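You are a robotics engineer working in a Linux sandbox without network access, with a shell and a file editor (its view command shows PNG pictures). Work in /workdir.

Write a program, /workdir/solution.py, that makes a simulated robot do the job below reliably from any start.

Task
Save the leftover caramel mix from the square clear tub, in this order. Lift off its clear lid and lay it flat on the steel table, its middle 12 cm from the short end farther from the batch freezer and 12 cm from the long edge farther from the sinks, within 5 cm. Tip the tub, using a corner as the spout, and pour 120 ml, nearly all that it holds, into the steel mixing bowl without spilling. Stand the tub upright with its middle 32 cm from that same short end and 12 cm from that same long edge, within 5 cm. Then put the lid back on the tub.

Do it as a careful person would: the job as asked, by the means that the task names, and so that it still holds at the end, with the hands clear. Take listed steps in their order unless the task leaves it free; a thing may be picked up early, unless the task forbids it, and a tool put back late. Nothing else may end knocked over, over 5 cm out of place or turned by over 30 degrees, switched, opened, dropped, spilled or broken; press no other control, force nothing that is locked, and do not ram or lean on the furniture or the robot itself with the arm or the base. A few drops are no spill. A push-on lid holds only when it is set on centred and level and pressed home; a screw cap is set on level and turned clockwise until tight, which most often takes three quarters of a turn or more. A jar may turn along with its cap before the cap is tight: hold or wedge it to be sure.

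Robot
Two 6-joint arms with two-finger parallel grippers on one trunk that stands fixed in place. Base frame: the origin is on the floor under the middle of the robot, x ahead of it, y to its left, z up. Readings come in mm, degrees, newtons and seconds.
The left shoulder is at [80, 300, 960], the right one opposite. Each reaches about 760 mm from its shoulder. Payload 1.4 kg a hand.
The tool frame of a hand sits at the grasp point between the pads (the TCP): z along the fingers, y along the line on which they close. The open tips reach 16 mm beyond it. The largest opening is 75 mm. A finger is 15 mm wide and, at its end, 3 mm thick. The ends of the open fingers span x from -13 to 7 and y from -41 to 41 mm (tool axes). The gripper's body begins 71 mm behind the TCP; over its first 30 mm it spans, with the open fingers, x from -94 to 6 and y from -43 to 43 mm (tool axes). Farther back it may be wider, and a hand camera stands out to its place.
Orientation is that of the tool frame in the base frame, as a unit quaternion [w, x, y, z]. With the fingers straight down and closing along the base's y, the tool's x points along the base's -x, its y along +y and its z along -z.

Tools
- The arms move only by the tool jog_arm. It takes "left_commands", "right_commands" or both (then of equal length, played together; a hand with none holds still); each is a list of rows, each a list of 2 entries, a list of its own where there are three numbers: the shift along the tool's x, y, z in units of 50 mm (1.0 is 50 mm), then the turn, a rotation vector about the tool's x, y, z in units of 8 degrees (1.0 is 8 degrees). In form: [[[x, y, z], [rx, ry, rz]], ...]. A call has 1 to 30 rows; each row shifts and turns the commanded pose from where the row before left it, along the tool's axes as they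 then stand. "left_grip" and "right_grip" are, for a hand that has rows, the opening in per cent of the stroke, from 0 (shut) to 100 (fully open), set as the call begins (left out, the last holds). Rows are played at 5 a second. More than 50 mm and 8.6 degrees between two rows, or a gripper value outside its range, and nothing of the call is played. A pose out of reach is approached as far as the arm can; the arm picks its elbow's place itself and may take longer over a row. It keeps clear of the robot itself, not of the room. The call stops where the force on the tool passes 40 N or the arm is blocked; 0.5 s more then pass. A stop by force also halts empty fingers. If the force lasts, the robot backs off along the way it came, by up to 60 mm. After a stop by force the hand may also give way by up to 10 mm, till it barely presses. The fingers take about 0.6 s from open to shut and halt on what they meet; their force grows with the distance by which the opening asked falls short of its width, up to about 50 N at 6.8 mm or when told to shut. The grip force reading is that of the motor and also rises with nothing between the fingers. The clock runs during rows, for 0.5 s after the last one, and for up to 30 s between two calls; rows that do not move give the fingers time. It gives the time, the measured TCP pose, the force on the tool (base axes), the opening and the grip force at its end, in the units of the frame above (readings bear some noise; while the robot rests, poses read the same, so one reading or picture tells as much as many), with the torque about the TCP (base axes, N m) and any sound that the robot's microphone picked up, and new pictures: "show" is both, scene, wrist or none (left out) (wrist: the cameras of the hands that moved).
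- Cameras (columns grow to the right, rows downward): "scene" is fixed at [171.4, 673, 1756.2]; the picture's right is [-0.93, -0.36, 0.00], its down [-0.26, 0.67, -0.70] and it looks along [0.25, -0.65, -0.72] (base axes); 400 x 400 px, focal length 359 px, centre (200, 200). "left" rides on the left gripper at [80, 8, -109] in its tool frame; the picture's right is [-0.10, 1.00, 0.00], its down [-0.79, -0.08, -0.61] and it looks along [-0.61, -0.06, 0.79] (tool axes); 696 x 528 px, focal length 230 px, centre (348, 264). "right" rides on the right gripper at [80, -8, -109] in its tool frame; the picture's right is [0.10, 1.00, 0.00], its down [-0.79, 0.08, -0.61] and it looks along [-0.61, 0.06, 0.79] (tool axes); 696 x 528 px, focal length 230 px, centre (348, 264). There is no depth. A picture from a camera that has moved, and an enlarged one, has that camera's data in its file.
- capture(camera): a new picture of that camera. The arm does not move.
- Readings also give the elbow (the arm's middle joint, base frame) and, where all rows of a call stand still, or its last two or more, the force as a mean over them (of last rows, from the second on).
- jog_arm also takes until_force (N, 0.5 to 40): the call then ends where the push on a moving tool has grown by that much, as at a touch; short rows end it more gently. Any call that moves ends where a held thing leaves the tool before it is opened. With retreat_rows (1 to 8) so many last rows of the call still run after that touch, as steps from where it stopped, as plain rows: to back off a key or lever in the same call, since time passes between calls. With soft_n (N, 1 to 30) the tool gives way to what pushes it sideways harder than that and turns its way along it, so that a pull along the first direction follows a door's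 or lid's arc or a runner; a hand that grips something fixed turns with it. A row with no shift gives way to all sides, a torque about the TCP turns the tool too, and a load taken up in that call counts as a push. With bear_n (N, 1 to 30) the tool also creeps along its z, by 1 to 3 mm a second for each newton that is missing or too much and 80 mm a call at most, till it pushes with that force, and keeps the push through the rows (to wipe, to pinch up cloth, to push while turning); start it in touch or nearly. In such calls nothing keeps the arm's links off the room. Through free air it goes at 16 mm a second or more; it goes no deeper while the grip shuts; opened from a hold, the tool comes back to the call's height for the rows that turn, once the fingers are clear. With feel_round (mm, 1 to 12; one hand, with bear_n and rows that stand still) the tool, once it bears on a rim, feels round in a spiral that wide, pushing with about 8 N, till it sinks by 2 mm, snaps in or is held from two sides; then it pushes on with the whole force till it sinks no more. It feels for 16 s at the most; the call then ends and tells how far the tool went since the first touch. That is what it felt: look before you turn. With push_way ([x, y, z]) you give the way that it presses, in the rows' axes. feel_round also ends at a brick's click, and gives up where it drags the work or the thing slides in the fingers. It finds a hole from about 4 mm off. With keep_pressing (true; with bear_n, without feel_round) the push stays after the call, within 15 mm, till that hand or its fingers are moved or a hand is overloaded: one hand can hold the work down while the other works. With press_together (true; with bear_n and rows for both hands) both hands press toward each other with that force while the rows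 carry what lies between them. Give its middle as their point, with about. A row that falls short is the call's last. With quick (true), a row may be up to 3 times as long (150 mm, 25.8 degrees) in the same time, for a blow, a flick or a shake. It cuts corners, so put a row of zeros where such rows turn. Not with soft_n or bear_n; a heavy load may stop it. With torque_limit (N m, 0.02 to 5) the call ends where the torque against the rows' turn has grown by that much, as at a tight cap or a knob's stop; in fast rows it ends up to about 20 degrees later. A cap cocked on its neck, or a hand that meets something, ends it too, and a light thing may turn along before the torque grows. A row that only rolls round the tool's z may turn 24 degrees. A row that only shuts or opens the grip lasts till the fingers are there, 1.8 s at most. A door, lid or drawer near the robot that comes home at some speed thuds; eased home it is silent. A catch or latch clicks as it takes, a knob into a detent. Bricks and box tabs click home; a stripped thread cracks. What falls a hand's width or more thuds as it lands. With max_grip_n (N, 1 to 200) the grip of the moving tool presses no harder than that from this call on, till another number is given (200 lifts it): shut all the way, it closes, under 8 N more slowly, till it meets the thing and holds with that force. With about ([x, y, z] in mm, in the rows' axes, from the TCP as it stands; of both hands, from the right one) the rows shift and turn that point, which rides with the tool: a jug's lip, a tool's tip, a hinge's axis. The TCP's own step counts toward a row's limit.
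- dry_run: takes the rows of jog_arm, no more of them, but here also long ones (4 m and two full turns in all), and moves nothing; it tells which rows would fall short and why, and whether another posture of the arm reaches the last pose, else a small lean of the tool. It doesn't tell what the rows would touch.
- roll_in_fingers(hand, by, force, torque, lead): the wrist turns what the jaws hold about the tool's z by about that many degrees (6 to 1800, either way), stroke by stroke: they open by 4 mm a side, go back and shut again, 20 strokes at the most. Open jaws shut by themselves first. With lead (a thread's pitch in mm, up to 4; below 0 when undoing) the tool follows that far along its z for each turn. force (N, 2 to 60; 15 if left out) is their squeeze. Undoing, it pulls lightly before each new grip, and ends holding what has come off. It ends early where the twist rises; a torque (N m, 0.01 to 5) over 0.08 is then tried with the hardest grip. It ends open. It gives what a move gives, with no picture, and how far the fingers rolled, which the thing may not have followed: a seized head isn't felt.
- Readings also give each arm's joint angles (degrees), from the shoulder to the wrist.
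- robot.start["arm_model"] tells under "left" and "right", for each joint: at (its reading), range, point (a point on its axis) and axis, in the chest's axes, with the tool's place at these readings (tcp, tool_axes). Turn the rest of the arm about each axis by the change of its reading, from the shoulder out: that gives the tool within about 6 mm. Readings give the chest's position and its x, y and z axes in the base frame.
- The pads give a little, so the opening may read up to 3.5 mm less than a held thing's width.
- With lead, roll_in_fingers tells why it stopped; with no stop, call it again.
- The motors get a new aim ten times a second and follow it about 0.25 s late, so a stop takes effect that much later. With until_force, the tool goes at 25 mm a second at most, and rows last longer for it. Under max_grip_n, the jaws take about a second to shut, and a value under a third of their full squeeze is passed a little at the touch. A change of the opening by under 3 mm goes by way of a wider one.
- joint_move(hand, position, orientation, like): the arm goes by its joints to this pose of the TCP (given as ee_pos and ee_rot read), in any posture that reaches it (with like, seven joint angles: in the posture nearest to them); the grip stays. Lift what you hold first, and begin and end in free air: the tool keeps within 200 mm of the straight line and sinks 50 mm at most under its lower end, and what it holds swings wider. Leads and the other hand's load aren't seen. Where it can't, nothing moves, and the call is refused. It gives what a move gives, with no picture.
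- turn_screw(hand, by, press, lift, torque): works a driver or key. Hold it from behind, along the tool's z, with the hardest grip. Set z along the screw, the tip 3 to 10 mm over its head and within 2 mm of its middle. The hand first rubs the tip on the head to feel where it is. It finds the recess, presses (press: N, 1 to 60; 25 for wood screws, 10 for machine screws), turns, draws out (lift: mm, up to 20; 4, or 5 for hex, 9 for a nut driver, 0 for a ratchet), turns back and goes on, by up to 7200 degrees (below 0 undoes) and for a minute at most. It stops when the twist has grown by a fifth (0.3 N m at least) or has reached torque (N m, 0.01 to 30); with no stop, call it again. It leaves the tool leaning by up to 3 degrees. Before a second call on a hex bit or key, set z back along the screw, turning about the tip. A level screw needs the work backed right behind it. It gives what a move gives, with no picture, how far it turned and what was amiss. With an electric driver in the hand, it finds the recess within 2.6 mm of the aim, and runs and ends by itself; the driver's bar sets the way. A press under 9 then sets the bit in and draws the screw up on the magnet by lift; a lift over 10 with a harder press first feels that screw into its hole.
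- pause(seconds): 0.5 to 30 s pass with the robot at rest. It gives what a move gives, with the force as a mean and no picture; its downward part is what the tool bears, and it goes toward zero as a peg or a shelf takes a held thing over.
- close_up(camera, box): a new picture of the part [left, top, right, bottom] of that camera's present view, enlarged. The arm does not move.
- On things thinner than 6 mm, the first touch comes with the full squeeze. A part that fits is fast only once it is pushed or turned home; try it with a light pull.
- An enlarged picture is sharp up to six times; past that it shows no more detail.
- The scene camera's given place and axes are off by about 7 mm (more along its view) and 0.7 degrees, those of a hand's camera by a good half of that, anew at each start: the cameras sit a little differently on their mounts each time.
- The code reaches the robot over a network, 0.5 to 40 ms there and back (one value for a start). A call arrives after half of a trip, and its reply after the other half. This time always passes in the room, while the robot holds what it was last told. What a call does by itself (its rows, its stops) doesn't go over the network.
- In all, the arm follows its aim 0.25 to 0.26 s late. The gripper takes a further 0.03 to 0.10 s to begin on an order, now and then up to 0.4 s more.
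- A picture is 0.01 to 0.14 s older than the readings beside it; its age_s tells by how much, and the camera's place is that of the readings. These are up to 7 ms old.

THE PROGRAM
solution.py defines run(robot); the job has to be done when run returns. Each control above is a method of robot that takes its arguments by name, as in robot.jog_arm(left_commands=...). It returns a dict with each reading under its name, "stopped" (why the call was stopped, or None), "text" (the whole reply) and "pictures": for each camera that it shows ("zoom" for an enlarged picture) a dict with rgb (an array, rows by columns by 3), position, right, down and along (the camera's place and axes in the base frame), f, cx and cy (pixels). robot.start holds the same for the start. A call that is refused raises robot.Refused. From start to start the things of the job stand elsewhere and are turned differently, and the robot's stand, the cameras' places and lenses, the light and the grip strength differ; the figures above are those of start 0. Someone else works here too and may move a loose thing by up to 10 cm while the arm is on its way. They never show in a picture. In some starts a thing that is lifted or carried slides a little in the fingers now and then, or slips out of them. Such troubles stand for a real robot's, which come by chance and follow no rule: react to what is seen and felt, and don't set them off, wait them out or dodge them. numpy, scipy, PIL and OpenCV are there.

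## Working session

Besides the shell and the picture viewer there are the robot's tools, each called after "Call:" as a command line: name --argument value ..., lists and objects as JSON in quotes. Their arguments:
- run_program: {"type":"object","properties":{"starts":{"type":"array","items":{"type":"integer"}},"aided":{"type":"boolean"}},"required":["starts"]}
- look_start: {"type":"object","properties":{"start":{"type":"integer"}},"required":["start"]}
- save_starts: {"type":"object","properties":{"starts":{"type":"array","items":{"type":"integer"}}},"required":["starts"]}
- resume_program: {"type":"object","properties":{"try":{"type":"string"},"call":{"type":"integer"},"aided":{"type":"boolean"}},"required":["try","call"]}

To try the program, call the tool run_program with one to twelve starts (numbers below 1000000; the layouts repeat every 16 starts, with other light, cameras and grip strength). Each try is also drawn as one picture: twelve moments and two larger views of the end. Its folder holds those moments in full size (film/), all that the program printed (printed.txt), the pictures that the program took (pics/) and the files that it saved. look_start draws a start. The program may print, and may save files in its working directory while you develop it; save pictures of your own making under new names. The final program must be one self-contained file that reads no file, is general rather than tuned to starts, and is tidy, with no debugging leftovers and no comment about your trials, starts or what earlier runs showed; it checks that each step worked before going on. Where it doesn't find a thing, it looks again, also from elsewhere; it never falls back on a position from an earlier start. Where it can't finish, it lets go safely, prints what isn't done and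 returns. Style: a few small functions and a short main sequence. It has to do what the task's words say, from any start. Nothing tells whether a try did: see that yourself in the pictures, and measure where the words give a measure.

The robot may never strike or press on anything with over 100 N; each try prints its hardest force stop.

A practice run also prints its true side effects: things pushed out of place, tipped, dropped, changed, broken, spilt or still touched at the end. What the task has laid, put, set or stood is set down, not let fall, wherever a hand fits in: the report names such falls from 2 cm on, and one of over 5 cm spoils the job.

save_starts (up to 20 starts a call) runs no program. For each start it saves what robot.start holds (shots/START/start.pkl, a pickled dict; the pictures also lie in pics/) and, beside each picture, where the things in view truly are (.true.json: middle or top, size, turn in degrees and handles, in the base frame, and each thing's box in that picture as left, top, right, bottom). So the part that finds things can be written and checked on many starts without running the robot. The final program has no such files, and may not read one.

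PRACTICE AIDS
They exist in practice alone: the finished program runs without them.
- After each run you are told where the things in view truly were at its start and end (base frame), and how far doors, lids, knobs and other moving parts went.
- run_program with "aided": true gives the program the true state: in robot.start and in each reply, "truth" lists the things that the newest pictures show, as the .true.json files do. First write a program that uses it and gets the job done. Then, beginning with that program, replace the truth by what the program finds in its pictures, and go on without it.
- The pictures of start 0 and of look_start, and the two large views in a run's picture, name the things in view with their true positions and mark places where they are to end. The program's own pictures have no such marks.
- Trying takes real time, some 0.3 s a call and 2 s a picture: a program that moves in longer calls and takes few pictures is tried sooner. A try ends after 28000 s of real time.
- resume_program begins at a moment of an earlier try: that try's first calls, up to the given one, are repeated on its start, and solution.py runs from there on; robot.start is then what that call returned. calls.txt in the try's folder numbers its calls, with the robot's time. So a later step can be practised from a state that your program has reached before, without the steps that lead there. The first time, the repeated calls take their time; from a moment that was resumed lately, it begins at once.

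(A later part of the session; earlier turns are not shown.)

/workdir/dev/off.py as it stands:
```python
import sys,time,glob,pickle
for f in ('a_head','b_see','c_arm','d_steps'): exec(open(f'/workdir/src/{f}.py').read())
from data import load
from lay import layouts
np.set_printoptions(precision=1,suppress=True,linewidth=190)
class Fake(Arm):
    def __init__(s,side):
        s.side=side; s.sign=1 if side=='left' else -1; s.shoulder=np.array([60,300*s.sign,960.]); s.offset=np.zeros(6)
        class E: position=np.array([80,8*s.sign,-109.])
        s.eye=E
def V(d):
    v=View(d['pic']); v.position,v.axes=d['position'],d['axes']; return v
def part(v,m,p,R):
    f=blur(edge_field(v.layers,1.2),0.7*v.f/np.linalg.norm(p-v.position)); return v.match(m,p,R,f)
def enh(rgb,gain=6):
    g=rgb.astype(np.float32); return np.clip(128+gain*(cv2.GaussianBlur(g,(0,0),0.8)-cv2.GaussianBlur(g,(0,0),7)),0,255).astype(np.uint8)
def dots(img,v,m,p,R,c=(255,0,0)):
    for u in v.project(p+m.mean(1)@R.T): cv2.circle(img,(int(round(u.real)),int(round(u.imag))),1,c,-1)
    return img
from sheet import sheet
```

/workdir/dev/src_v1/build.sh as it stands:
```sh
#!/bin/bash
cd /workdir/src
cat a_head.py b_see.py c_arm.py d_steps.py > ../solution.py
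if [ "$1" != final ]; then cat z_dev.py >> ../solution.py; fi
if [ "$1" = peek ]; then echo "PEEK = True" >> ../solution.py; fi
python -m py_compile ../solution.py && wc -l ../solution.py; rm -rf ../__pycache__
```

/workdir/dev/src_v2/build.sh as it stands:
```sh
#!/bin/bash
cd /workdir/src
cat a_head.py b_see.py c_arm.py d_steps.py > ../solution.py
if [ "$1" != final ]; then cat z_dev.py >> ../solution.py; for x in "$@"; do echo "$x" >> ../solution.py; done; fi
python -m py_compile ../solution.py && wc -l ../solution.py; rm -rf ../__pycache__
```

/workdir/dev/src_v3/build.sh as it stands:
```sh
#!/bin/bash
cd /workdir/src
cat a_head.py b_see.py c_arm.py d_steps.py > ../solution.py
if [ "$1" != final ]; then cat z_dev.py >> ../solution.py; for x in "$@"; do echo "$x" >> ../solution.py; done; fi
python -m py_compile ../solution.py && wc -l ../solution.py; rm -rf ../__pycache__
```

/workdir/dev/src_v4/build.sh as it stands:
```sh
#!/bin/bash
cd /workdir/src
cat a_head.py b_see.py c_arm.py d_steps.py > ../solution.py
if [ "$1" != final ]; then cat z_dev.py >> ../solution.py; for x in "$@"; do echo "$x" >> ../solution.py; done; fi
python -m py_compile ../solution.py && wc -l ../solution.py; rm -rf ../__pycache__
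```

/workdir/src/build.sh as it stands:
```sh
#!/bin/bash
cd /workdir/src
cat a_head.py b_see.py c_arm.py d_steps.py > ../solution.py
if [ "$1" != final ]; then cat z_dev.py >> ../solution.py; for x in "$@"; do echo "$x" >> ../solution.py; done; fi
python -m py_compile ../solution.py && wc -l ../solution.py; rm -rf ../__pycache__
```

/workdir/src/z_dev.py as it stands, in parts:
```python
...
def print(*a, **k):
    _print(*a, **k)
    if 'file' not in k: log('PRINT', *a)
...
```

Call:
run_program --starts '[520,521,522,523,524,525,526,527,528,529,532,535]'

```text
start 520: the program ran to its end; ended at 224 s after 162 calls; force stops 0; side effects: none; picture: runs/033_start520/film.png
truly, at the start (base frame, mm): pan lid middle [614.0, 4.0, 996.0], turned 91.0 degrees; prep table front edge top [604.0, -135.0, 890.0], turned -90.0 degrees; clear tub middle [614.0, 4.0, 940.0], turned 91.0 degrees; steel mixing bowl middle [595.0, -320.0, 952.0], turned -87.0 degrees; ice cream scoop middle [775.0, 260.0, 903.0], turned -86.0 degrees
truly, at the end (base frame, mm): pan lid middle [605.0, 108.0, 996.0], turned 158.0 degrees; prep table front edge top [604.0, -135.0, 890.0], turned -90.0 degrees; clear tub middle [604.0, 109.0, 940.0], turned 158.0 degrees; steel mixing bowl middle [595.0, -320.0, 952.0], turned -87.0 degrees
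truly, parts that move: kitchen scale tare button slides from 0 (shut) to 2 (open) mm: -0 at the start, -0 to -0 on the way, -0 at the end
Done.

start 521: the program ran to its end; ended at 307 s after 225 calls; force stops 0; side effects: none; picture: runs/033_start521/film.png
truly, at the start (base frame, mm): pan lid middle [555.0, -7.0, 996.0], turned -174.0 degrees; prep table front edge top [504.0, -135.0, 890.0], turned -90.0 degrees; clear tub middle [555.0, -7.0, 940.0], turned -174.0 degrees; steel mixing bowl middle [495.0, -253.0, 952.0], turned 179.0 degrees; ice cream scoop middle [675.0, 260.0, 903.0], turned -86.0 degrees
truly, at the end (base frame, mm): pan lid middle [506.0, 95.0, 996.0], turned 157.0 degrees; prep table front edge top [504.0, -135.0, 890.0], turned -90.0 degrees; clear tub middle [506.0, 97.0, 940.0], turned 157.0 degrees; steel mixing bowl middle [493.0, -260.0, 952.0], turned 168.0 degrees
truly, parts that move: kitchen scale tare button slides from 0 (shut) to 2 (open) mm: -0 at the start, -0 to -0 on the way, -0 at the end
Trouble: the right hand lost what it held
Done.

start 522: the program ran to its end; ended at 184 s after 140 calls; force stops 0; side effects: none; picture: runs/033_start522/film.png
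truly, at the start (base frame, mm): pan lid middle [470.0, 3.0, 996.0], turned 1.0 degrees; prep table front edge top [504.0, -135.0, 890.0], turned -90.0 degrees; clear tub middle [470.0, 3.0, 940.0], turned 1.0 degrees; steel mixing bowl middle [490.0, -293.0, 952.0], turned 173.0 degrees; ice cream scoop middle [675.0, 260.0, 903.0], turned -86.0 degrees
truly, at the end (base frame, mm): pan lid middle [495.0, 110.0, 996.0], turned -20.0 degrees; prep table front edge top [504.0, -135.0, 890.0], turned -90.0 degrees; clear tub middle [493.0, 110.0, 940.0], turned -20.0 degrees; steel mixing bowl middle [490.0, -293.0, 952.0], turned 173.0 degrees
truly, parts that move: kitchen scale tare button slides from 0 (shut) to 2 (open) mm: -0 at the start, -0 to -0 on the way, -0 at the end
Done.

start 523: the program ran to its end; ended at 258 s after 206 calls; force stops 0; side effects: none; picture: runs/033_start523/film.png
truly, at the start (base frame, mm): pan lid middle [458.0, 20.0, 996.0], turned 4.0 degrees; prep table front edge top [504.0, -135.0, 890.0], turned -90.0 degrees; clear tub middle [458.0, 20.0, 940.0], turned 4.0 degrees; steel mixing bowl middle [530.0, -240.0, 952.0], turned -90.0 degrees; ice cream scoop middle [675.0, 260.0, 903.0], turned -86.0 degrees
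truly, at the end (base frame, mm): pan lid middle [510.0, 111.0, 996.0], turned -18.0 degrees; prep table front edge top [504.0, -135.0, 890.0], turned -90.0 degrees; clear tub middle [509.0, 111.0, 940.0], turned -18.0 degrees; steel mixing bowl middle [530.0, -240.0, 952.0], turned -90.0 degrees
truly, parts that move: kitchen scale tare button slides from 0 (shut) to 2 (open) mm: -0 at the start, -0 to -0 on the way, -0 at the end
Done.

start 524: the program ran to its end; ended at 215 s after 160 calls; force stops 0; side effects: none; picture: runs/033_start524/film.png
truly, at the start (base frame, mm): pan lid middle [566.0, -16.0, 996.0], turned -82.0 degrees; prep table front edge top [504.0, -135.0, 890.0], turned -90.0 degrees; clear tub middle [566.0, -16.0, 940.0], turned -82.0 degrees; steel mixing bowl middle [490.0, -297.0, 952.0], turned -175.0 degrees; ice cream scoop middle [675.0, 260.0, 903.0], turned -86.0 degrees
truly, at the end (base frame, mm): pan lid middle [489.0, 99.0, 996.0], turned -22.0 degrees; prep table front edge top [504.0, -135.0, 890.0], turned -90.0 degrees; clear tub middle [488.0, 100.0, 940.0], turned -22.0 degrees; steel mixing bowl middle [490.0, -297.0, 952.0], turned -175.0 degrees
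truly, parts that move: kitchen scale tare button slides from 0 (shut) to 2 (open) mm: -0 at the start, -0 to -0 on the way, -0 at the end
Done.

start 525: the program ran to its end; ended at 180 s after 137 calls; force stops 0; side effects: none; picture: runs/033_start525/film.png
truly, at the start (base frame, mm): pan lid middle [515.0, 88.0, 996.0], turned 175.0 degrees; prep table front edge top [454.0, -85.0, 890.0], turned -90.0 degrees; clear tub middle [515.0, 88.0, 940.0], turned 175.0 degrees; steel mixing bowl middle [445.0, -277.0, 952.0], turned 178.0 degrees; ice cream scoop middle [625.0, 310.0, 903.0], turned -86.0 degrees
truly, at the end (base frame, mm): pan lid middle [456.0, 147.0, 996.0], turned 161.0 degrees; prep table front edge top [454.0, -85.0, 890.0], turned -90.0 degrees; clear tub middle [456.0, 148.0, 940.0], turned 161.0 degrees; steel mixing bowl middle [445.0, -277.0, 952.0], turned 177.0 degrees
truly, parts that move: kitchen scale tare button slides from 0 (shut) to 2 (open) mm: -0 at the start, -0 to -0 on the way, -0 at the end
Done.

start 526: the program ran to its end; ended at 181 s after 139 calls; force stops 0; side effects: none; picture: runs/033_start526/film.png
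truly, at the start (base frame, mm): pan lid middle [459.0, -5.0, 996.0], turned 175.0 degrees; prep table front edge top [504.0, -135.0, 890.0], turned -90.0 degrees; clear tub middle [459.0, -5.0, 940.0], turned 175.0 degrees; steel mixing bowl middle [530.0, -240.0, 952.0], turned -90.0 degrees; ice cream scoop middle [675.0, 260.0, 903.0], turned -86.0 degrees
truly, at the end (base frame, mm): pan lid middle [498.0, 103.0, 996.0], turned 160.0 degrees; prep table front edge top [504.0, -135.0, 890.0], turned -90.0 degrees; clear tub middle [498.0, 105.0, 940.0], turned 160.0 degrees; steel mixing bowl middle [530.0, -240.0, 952.0], turned -90.0 degrees
truly, parts that move: kitchen scale tare button slides from 0 (shut) to 2 (open) mm: -0 at the start, -0 to -0 on the way, -0 at the end
Done.

start 527: the program ran to its end; ended at 275 s after 185 calls; force stops 0; side effects: none; picture: runs/033_start527/film.png
truly, at the start (base frame, mm): pan lid middle [617.0, 35.0, 996.0], turned -174.0 degrees; prep table front edge top [504.0, -135.0, 890.0], turned -90.0 degrees; clear tub middle [617.0, 35.0, 940.0], turned -174.0 degrees; steel mixing bowl middle [530.0, -240.0, 952.0], turned -90.0 degrees; ice cream scoop middle [675.0, 260.0, 903.0], turned -86.0 degrees
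truly, at the end (base frame, mm): pan lid middle [516.0, 86.0, 996.0], turned 142.0 degrees; prep table front edge top [504.0, -135.0, 890.0], turned -90.0 degrees; clear tub middle [516.0, 88.0, 940.0], turned 142.0 degrees; steel mixing bowl middle [530.0, -240.0, 952.0], turned -90.0 degrees
truly, parts that move: kitchen scale tare button slides from 0 (shut) to 2 (open) mm: -0 at the start, -0 to -0 on the way, -0 at the end
Trouble: the left hand missed its hold
Done.

start 528: the program ran to its end; ended at 212 s after 158 calls; force stops 0; side effects: none; picture: runs/033_start528/film.png
truly, at the start (base frame, mm): pan lid middle [514.0, 12.0, 996.0], turned -8.0 degrees; prep table front edge top [504.0, -135.0, 890.0], turned -90.0 degrees; clear tub middle [514.0, 12.0, 940.0], turned -9.0 degrees; steel mixing bowl middle [530.0, -240.0, 952.0], turned -90.0 degrees; ice cream scoop middle [675.0, 260.0, 903.0], turned -86.0 degrees
truly, at the end (base frame, mm): pan lid middle [495.0, 104.0, 996.0], turned -19.0 degrees; prep table front edge top [504.0, -135.0, 890.0], turned -90.0 degrees; clear tub middle [494.0, 105.0, 940.0], turned -19.0 degrees; steel mixing bowl middle [530.0, -240.0, 952.0], turned -90.0 degrees
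truly, parts that move: kitchen scale tare button slides from 0 (shut) to 2 (open) mm: -0 at the start, -0 to -0 on the way, -0 at the end
Done.

start 529: the program ran to its end; ended at 301 s after 230 calls; force stops 0; side effects: none; picture: runs/033_start529/film.png
truly, at the start (base frame, mm): pan lid middle [594.0, 71.0, 996.0], turned -178.0 degrees; prep table front edge top [654.0, -85.0, 890.0], turned -90.0 degrees; clear tub middle [594.0, 71.0, 940.0], turned -178.0 degrees; steel mixing bowl middle [639.0, -260.0, 952.0], turned -83.0 degrees; ice cream scoop middle [825.0, 310.0, 903.0], turned -86.0 degrees
truly, at the end (base frame, mm): pan lid middle [641.0, 131.0, 996.0], turned 166.0 degrees; prep table front edge top [654.0, -85.0, 890.0], turned -90.0 degrees; clear tub middle [642.0, 131.0, 940.0], turned 166.0 degrees; steel mixing bowl middle [639.0, -260.0, 952.0], turned -83.0 degrees
truly, parts that move: kitchen scale tare button slides from 0 (shut) to 2 (open) mm: -0 at the start, -0 to -0 on the way, -0 at the end
Done.

start 532: the program ran to its end; ended at 188 s after 133 calls; force stops 0; side effects: none; picture: runs/033_start532/film.png
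truly, at the start (base frame, mm): pan lid middle [589.0, -56.0, 996.0], turned -10.0 degrees; prep table front edge top [604.0, -135.0, 890.0], turned -90.0 degrees; clear tub middle [589.0, -56.0, 940.0], turned -10.0 degrees; steel mixing bowl middle [586.0, -355.0, 952.0], turned 5.0 degrees; ice cream scoop middle [775.0, 260.0, 903.0], turned -86.0 degrees
truly, at the end (base frame, mm): pan lid middle [588.0, 114.0, 996.0], turned -19.0 degrees; prep table front edge top [604.0, -135.0, 890.0], turned -90.0 degrees; clear tub middle [588.0, 115.0, 940.0], turned -18.0 degrees; steel mixing bowl middle [586.0, -355.0, 952.0], turned 5.0 degrees
Done.

start 535: the program ran to its end; ended at 197 s after 144 calls; force stops 0; side effects: none; picture: runs/033_start535/film.png
truly, at the start (base frame, mm): pan lid middle [452.0, 83.0, 996.0], turned 173.0 degrees; prep table front edge top [504.0, -85.0, 890.0], turned -90.0 degrees; clear tub middle [452.0, 83.0, 940.0], turned 173.0 degrees; steel mixing bowl middle [485.0, -267.0, 952.0], turned 95.0 degrees; ice cream scoop middle [675.0, 310.0, 903.0], turned -86.0 degrees
truly, at the end (base frame, mm): pan lid middle [510.0, 162.0, 996.0], turned 155.0 degrees; prep table front edge top [504.0, -85.0, 890.0], turned -90.0 degrees; clear tub middle [511.0, 163.0, 940.0], turned 155.0 degrees; steel mixing bowl middle [485.0, -267.0, 952.0], turned 95.0 degrees
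truly, parts that move: kitchen scale tare button slides from 0 (shut) to 2 (open) mm: -0 at the start, -0 to -0 on the way, -0 at the end
Done.
```

```bash
cd /workdir/dev; python chk.py 033; cd ../runs; for d in 033*; do echo -n "$d tips $(grep -c capture $d/calls.txt | awk '{print $1-6}'); "; done; echo; grep -v jog_arm 033_start521/calls.txt | awk '{printf "%s@%s ", $1,$2}'; ls 033_start521/pics/*.png | xargs -n1 basename | sed 's/.png//; s/_zoom//' | tr '\n' ' '
```

```text
520 frame 143 s (pour 141) lid match 0.35 off goal [ -1.5 -23. ] pool in bowl 1979
521 frame 213 s (pour 207) lid match 0.4 off goal [-12.8  -3.7] pool in bowl 8433
522 frame 94 s (pour 103) lid match 0.51 off goal [-2.   9.9] pool in bowl 10541
523 frame 88 s (pour 102) lid match 0.53 off goal [-1.7 -3.1] pool in bowl 8104
524 frame 122 s (pour 135) lid match 0.34 off goal [-38.6  63. ] pool in bowl 7578
525 frame 88 s (pour 101) lid match 0.22 off goal [  6.6 -50.9] pool in bowl 2858
526 frame 90 s (pour 101) lid match 0.2 off goal [-33.8  24. ] pool in bowl 4661
527 frame 91 s (pour 105) lid match 0.24 off goal [-61.   -1.3] pool in bowl 7681
528 frame 122 s (pour 136) lid match 0.57 off goal [-9.2 -9.4] pool in bowl 14257
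529 frame 95 s (pour 109) lid match 0.41 off goal [10.8 -4.5] pool in bowl 3268
532 frame 108 s (pour 108) lid match 0.53 off goal [-11.8 -11.8] pool in bowl 5372
535 frame 92 s (pour 99) lid match 0.17 off goal [-13.3 -21.5] pool in bowl 11511
033_start520 tips 1; 033_start521 tips 2; 033_start522 tips 1; 033_start523 tips 1; 033_start524 tips 1; 033_start525 tips 1; 033_start526 tips 1; 033_start527 tips 4; 033_start528 tips 1; 033_start529 tips 1; 033_start532 tips 1; 033_start535 tips 2; 
6@9.0 8@10.4 10@12.5 13@17.2 15@18.5 17@20.7 19@24.4 21@26.5 23@28.8 51@59.9 53@62.7 55@66.1 57@68.3 59@70.8 60@71.4 63@77.7 75@94.9 77@98.1 79@100.0 81@102.9 82@103.4 84@106.3 90@113.5 101@130.3 102@130.9 103@132.2 105@135.7 107@137.6 109@140.2 110@140.7 113@147.2 125@164.2 127@167.7 129@169.7 131@172.2 132@172.7 134@176.1 140@183.4 148@194.4 153@207.3 156@213.0 157@213.0 162@226.1 165@232.0 166@232.0 182@254.3 184@257.1 186@259.9 188@261.6 190@264.2 215@289.4 222@302.6 223@303.2 000_left 000_right 000_scene 007_right 009_right 012_right 015_left 018_left 020_left 023 025 027 061 063 066 068 070 071 076 091 093 096 098 099 102 109 122 123 124 127 129 131 132 136 150 152 155 157 158 160 167 176 187_right 197_right 215 217 219 221 223 250 258 259 
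```

View /workdir/pics/a.png

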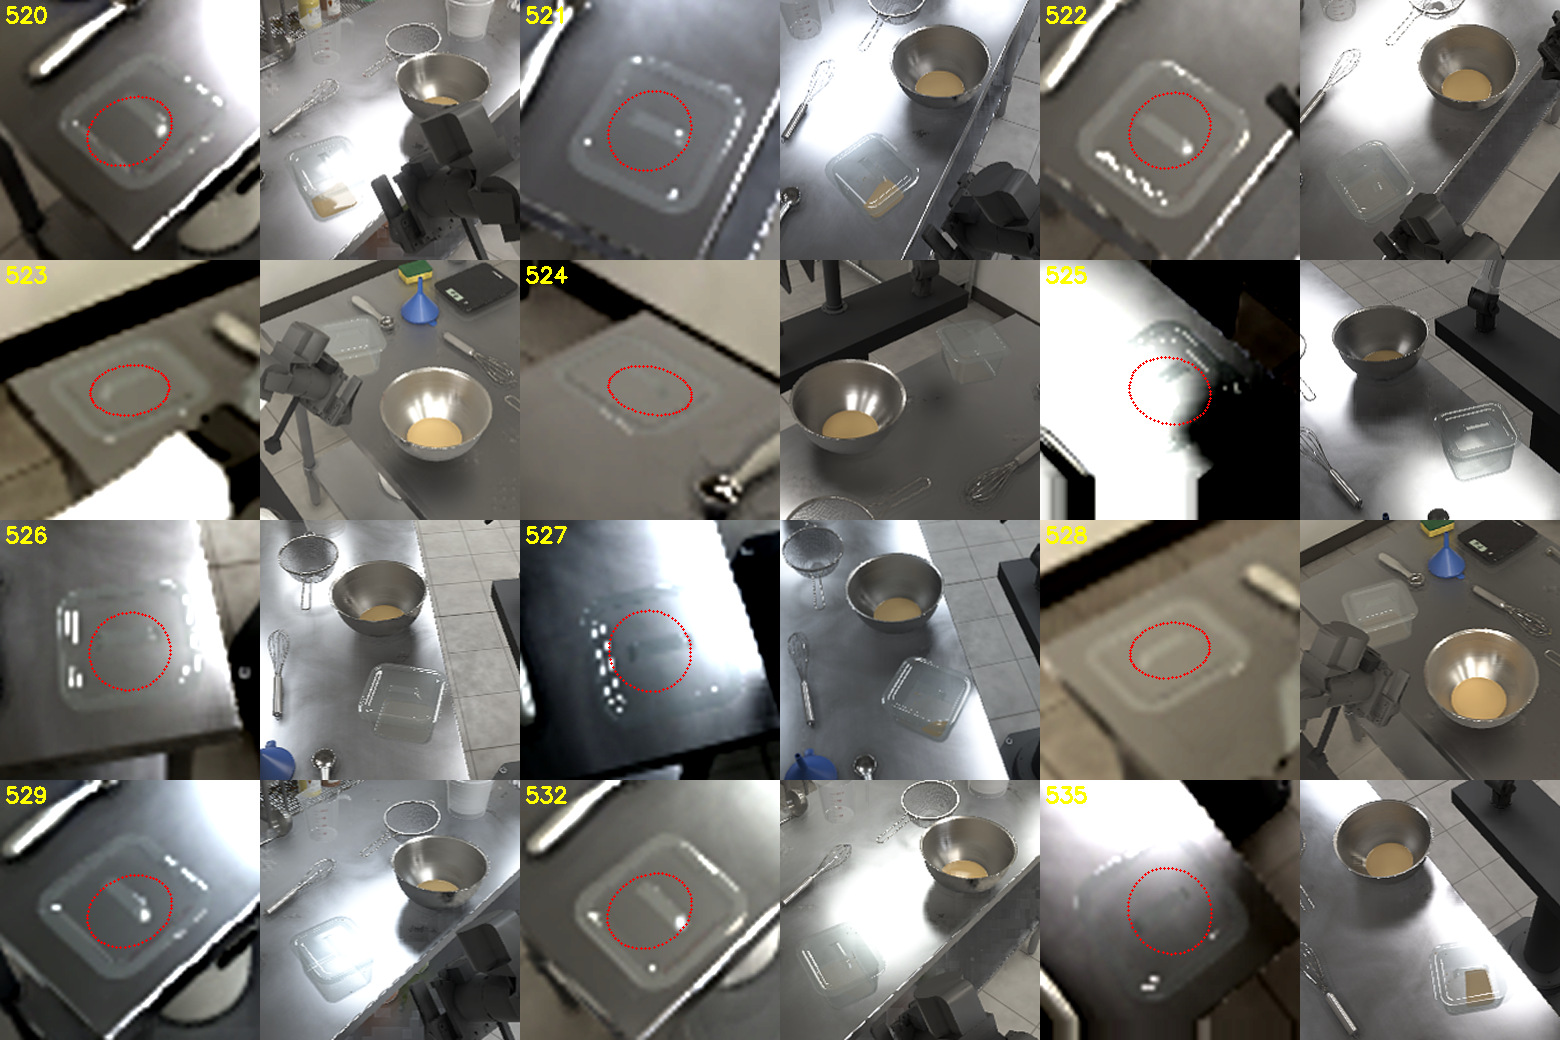

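View /workdir/runs/033_start521/film.png

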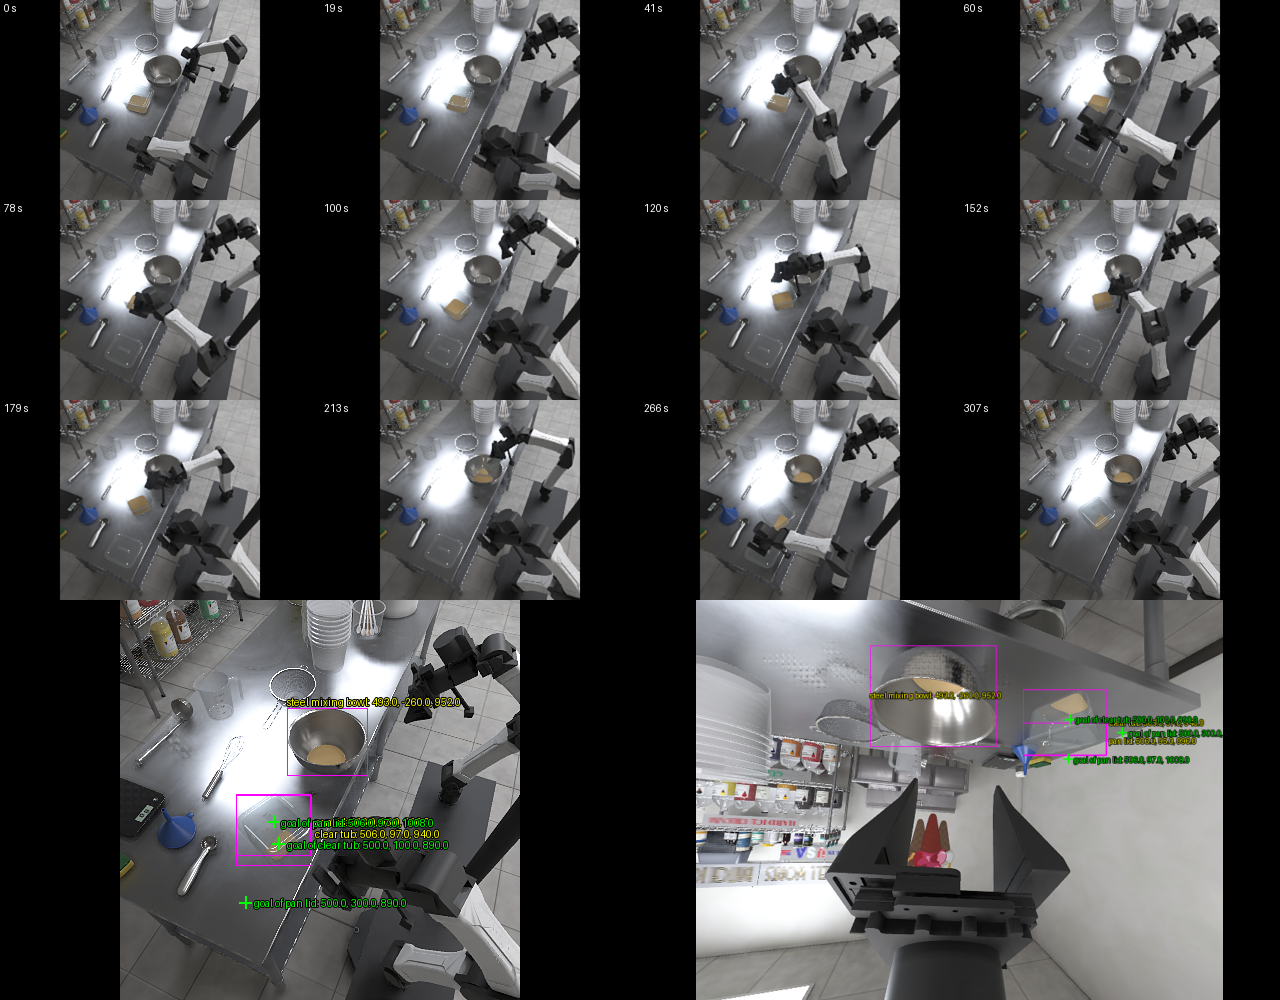

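```bash
cd /workdir && cat > solution.py <<'E'
def run(robot):
    r = robot.capture(camera='scene')
    for k in ('left_ee_pos', 'left_ee_rot', 'right_ee_pos', 'right_ee_rot', 'right_finger_gap', 'right_joint angles'):
        print(k, r.get(k))
E
sed -n 88,126p runs/033_start521/calls.txt | tr '\n' ';'
```

```text
88 111.7 s jog_arm;89 113.5 s jog_arm;90 113.5 s close_up;91 114.7 s jog_arm;92 115.6 s jog_arm;93 116.8 s jog_arm;94 117.9 s jog_arm;95 119.6 s jog_arm;96 121.5 s jog_arm;97 122.2 s jog_arm;98 126.0 s jog_arm;99 127.3 s jog_arm;100 130.3 s jog_arm;101 130.3 s close_up;102 130.9 s close_up;103 132.2 s close_up;104 135.7 s jog_arm;105 135.7 s close_up;106 137.6 s jog_arm;107 137.6 s close_up;108 140.2 s jog_arm;109 140.2 s close_up;110 140.7 s close_up;111 143.9 s jog_arm;112 147.2 s jog_arm;113 147.2 s close_up;114 149.1 s jog_arm;115 150.2 s jog_arm;116 151.9 s jog_arm;117 152.6 s jog_arm;118 154.3 s jog_arm;119 156.3 s jog_arm;120 158.0 s jog_arm;121 159.9 s jog_arm;122 160.8 s jog_arm;123 162.1 s jog_arm;124 164.2 s jog_arm;125 164.2 s close_up;126 167.7 s jog_arm;
```

Call:
resume_program --try "033_start521" --call 95 --aided true

```text
start 521: the program ran to its end; ended at 120 s after 1 calls; force stops 0; side effects: none; picture: runs/034_start521/film.png
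truly, at the start (base frame, mm): pan lid middle [555.0, -7.0, 996.0], turned -174.0 degrees; prep table front edge top [504.0, -135.0, 890.0], turned -90.0 degrees; clear tub middle [555.0, -7.0, 940.0], turned -174.0 degrees; steel mixing bowl middle [495.0, -253.0, 952.0], turned 179.0 degrees; ice cream scoop middle [675.0, 260.0, 903.0], turned -86.0 degrees
truly, at the end (base frame, mm): pan lid middle [495.0, 291.0, 899.0], turned 180.0 degrees; prep table front edge top [504.0, -135.0, 890.0], turned -90.0 degrees; clear tub middle [543.0, -38.0, 940.0], turned 129.0 degrees; steel mixing bowl middle [495.0, -253.0, 952.0], turned 179.0 degrees; whisk middle [800.0, -80.0, 917.0], turned -87.0 degrees; ice cream scoop middle [675.0, 260.0, 903.0], turned -86.0 degrees; funnel middle [800.0, 180.0, 952.0], turned -90.0 degrees; kitchen scale tare button middle [924.0, 125.0, 909.0], slid to -0.0 (shut 0.0, open 2.0)
truly, parts that move: kitchen scale tare button slides from 0 (shut) to 2 (open) mm: -0 at the start, -0 to -0 on the way, -0 at the end
left_ee_pos None
left_ee_rot None
right_ee_pos None
right_ee_rot None
right_finger_gap None
right_joint angles None
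```

Call:
resume_program --try "033_start521" --call 110 --aided true

```text
start 521: the program ran to its end; ended at 141 s after 1 calls; force stops 0; side effects: none; picture: runs/035_start521/film.png
truly, at the start (base frame, mm): pan lid middle [555.0, -7.0, 996.0], turned -174.0 degrees; prep table front edge top [504.0, -135.0, 890.0], turned -90.0 degrees; clear tub middle [555.0, -7.0, 940.0], turned -174.0 degrees; steel mixing bowl middle [495.0, -253.0, 952.0], turned 179.0 degrees; ice cream scoop middle [675.0, 260.0, 903.0], turned -86.0 degrees
truly, at the end (base frame, mm): pan lid middle [495.0, 291.0, 899.0], turned 180.0 degrees; prep table front edge top [504.0, -135.0, 890.0], turned -90.0 degrees; clear tub middle [543.0, -38.0, 940.0], turned 129.0 degrees; steel mixing bowl middle [495.0, -253.0, 952.0], turned 179.0 degrees; whisk middle [800.0, -80.0, 917.0], turned -87.0 degrees
left_ee_pos None
left_ee_rot None
right_ee_pos None
right_ee_rot None
right_finger_gap None
right_joint angles None
```

```bash
cd /workdir && src/build.sh final && cmp solution.py dev/final_d.py && wc -l solution.py && ls dev tries 2>/dev/null | head -80
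```

```text
931 ../solution.py
931 solution.py
dev:
arm.py
cases208.pkl
chk.py
collect.py
data.py
dump.py
dv.py
final_a.py
final_b.py
final_c.py
final_d.py
geo.py
kin.py
lay.py
lib0.py
lib1.py
lib2.py
man.py
off.py
r2.py
rect.py
seatdata.py
see.py
sheet.py
show.sh
src_v1
src_v2
src_v3
src_v4
sv.py
t1.py
t10.py
t11.py
t12.py
t13.py
t14.py
t15.py
t16.py
t17.py
t18.py
t19.py
t2.py
t20.py
t21.py
t22.py
t23.py
t24.py
t25.py
t26.py
t27.py
t28.py
t29.py
t3.py
t30.py
t31.py
t32.py
t33.py
t34.py
t35.py
t36.py
t37.py
t38.py
t39.py
t4.py
t40.py
t41.py
t42.py
t43.py
t44.py
t45.py
t46.py
t47.py
t48.py
t49.py
t5.py
t50.py
t51.py
t52.py
t6.py
```

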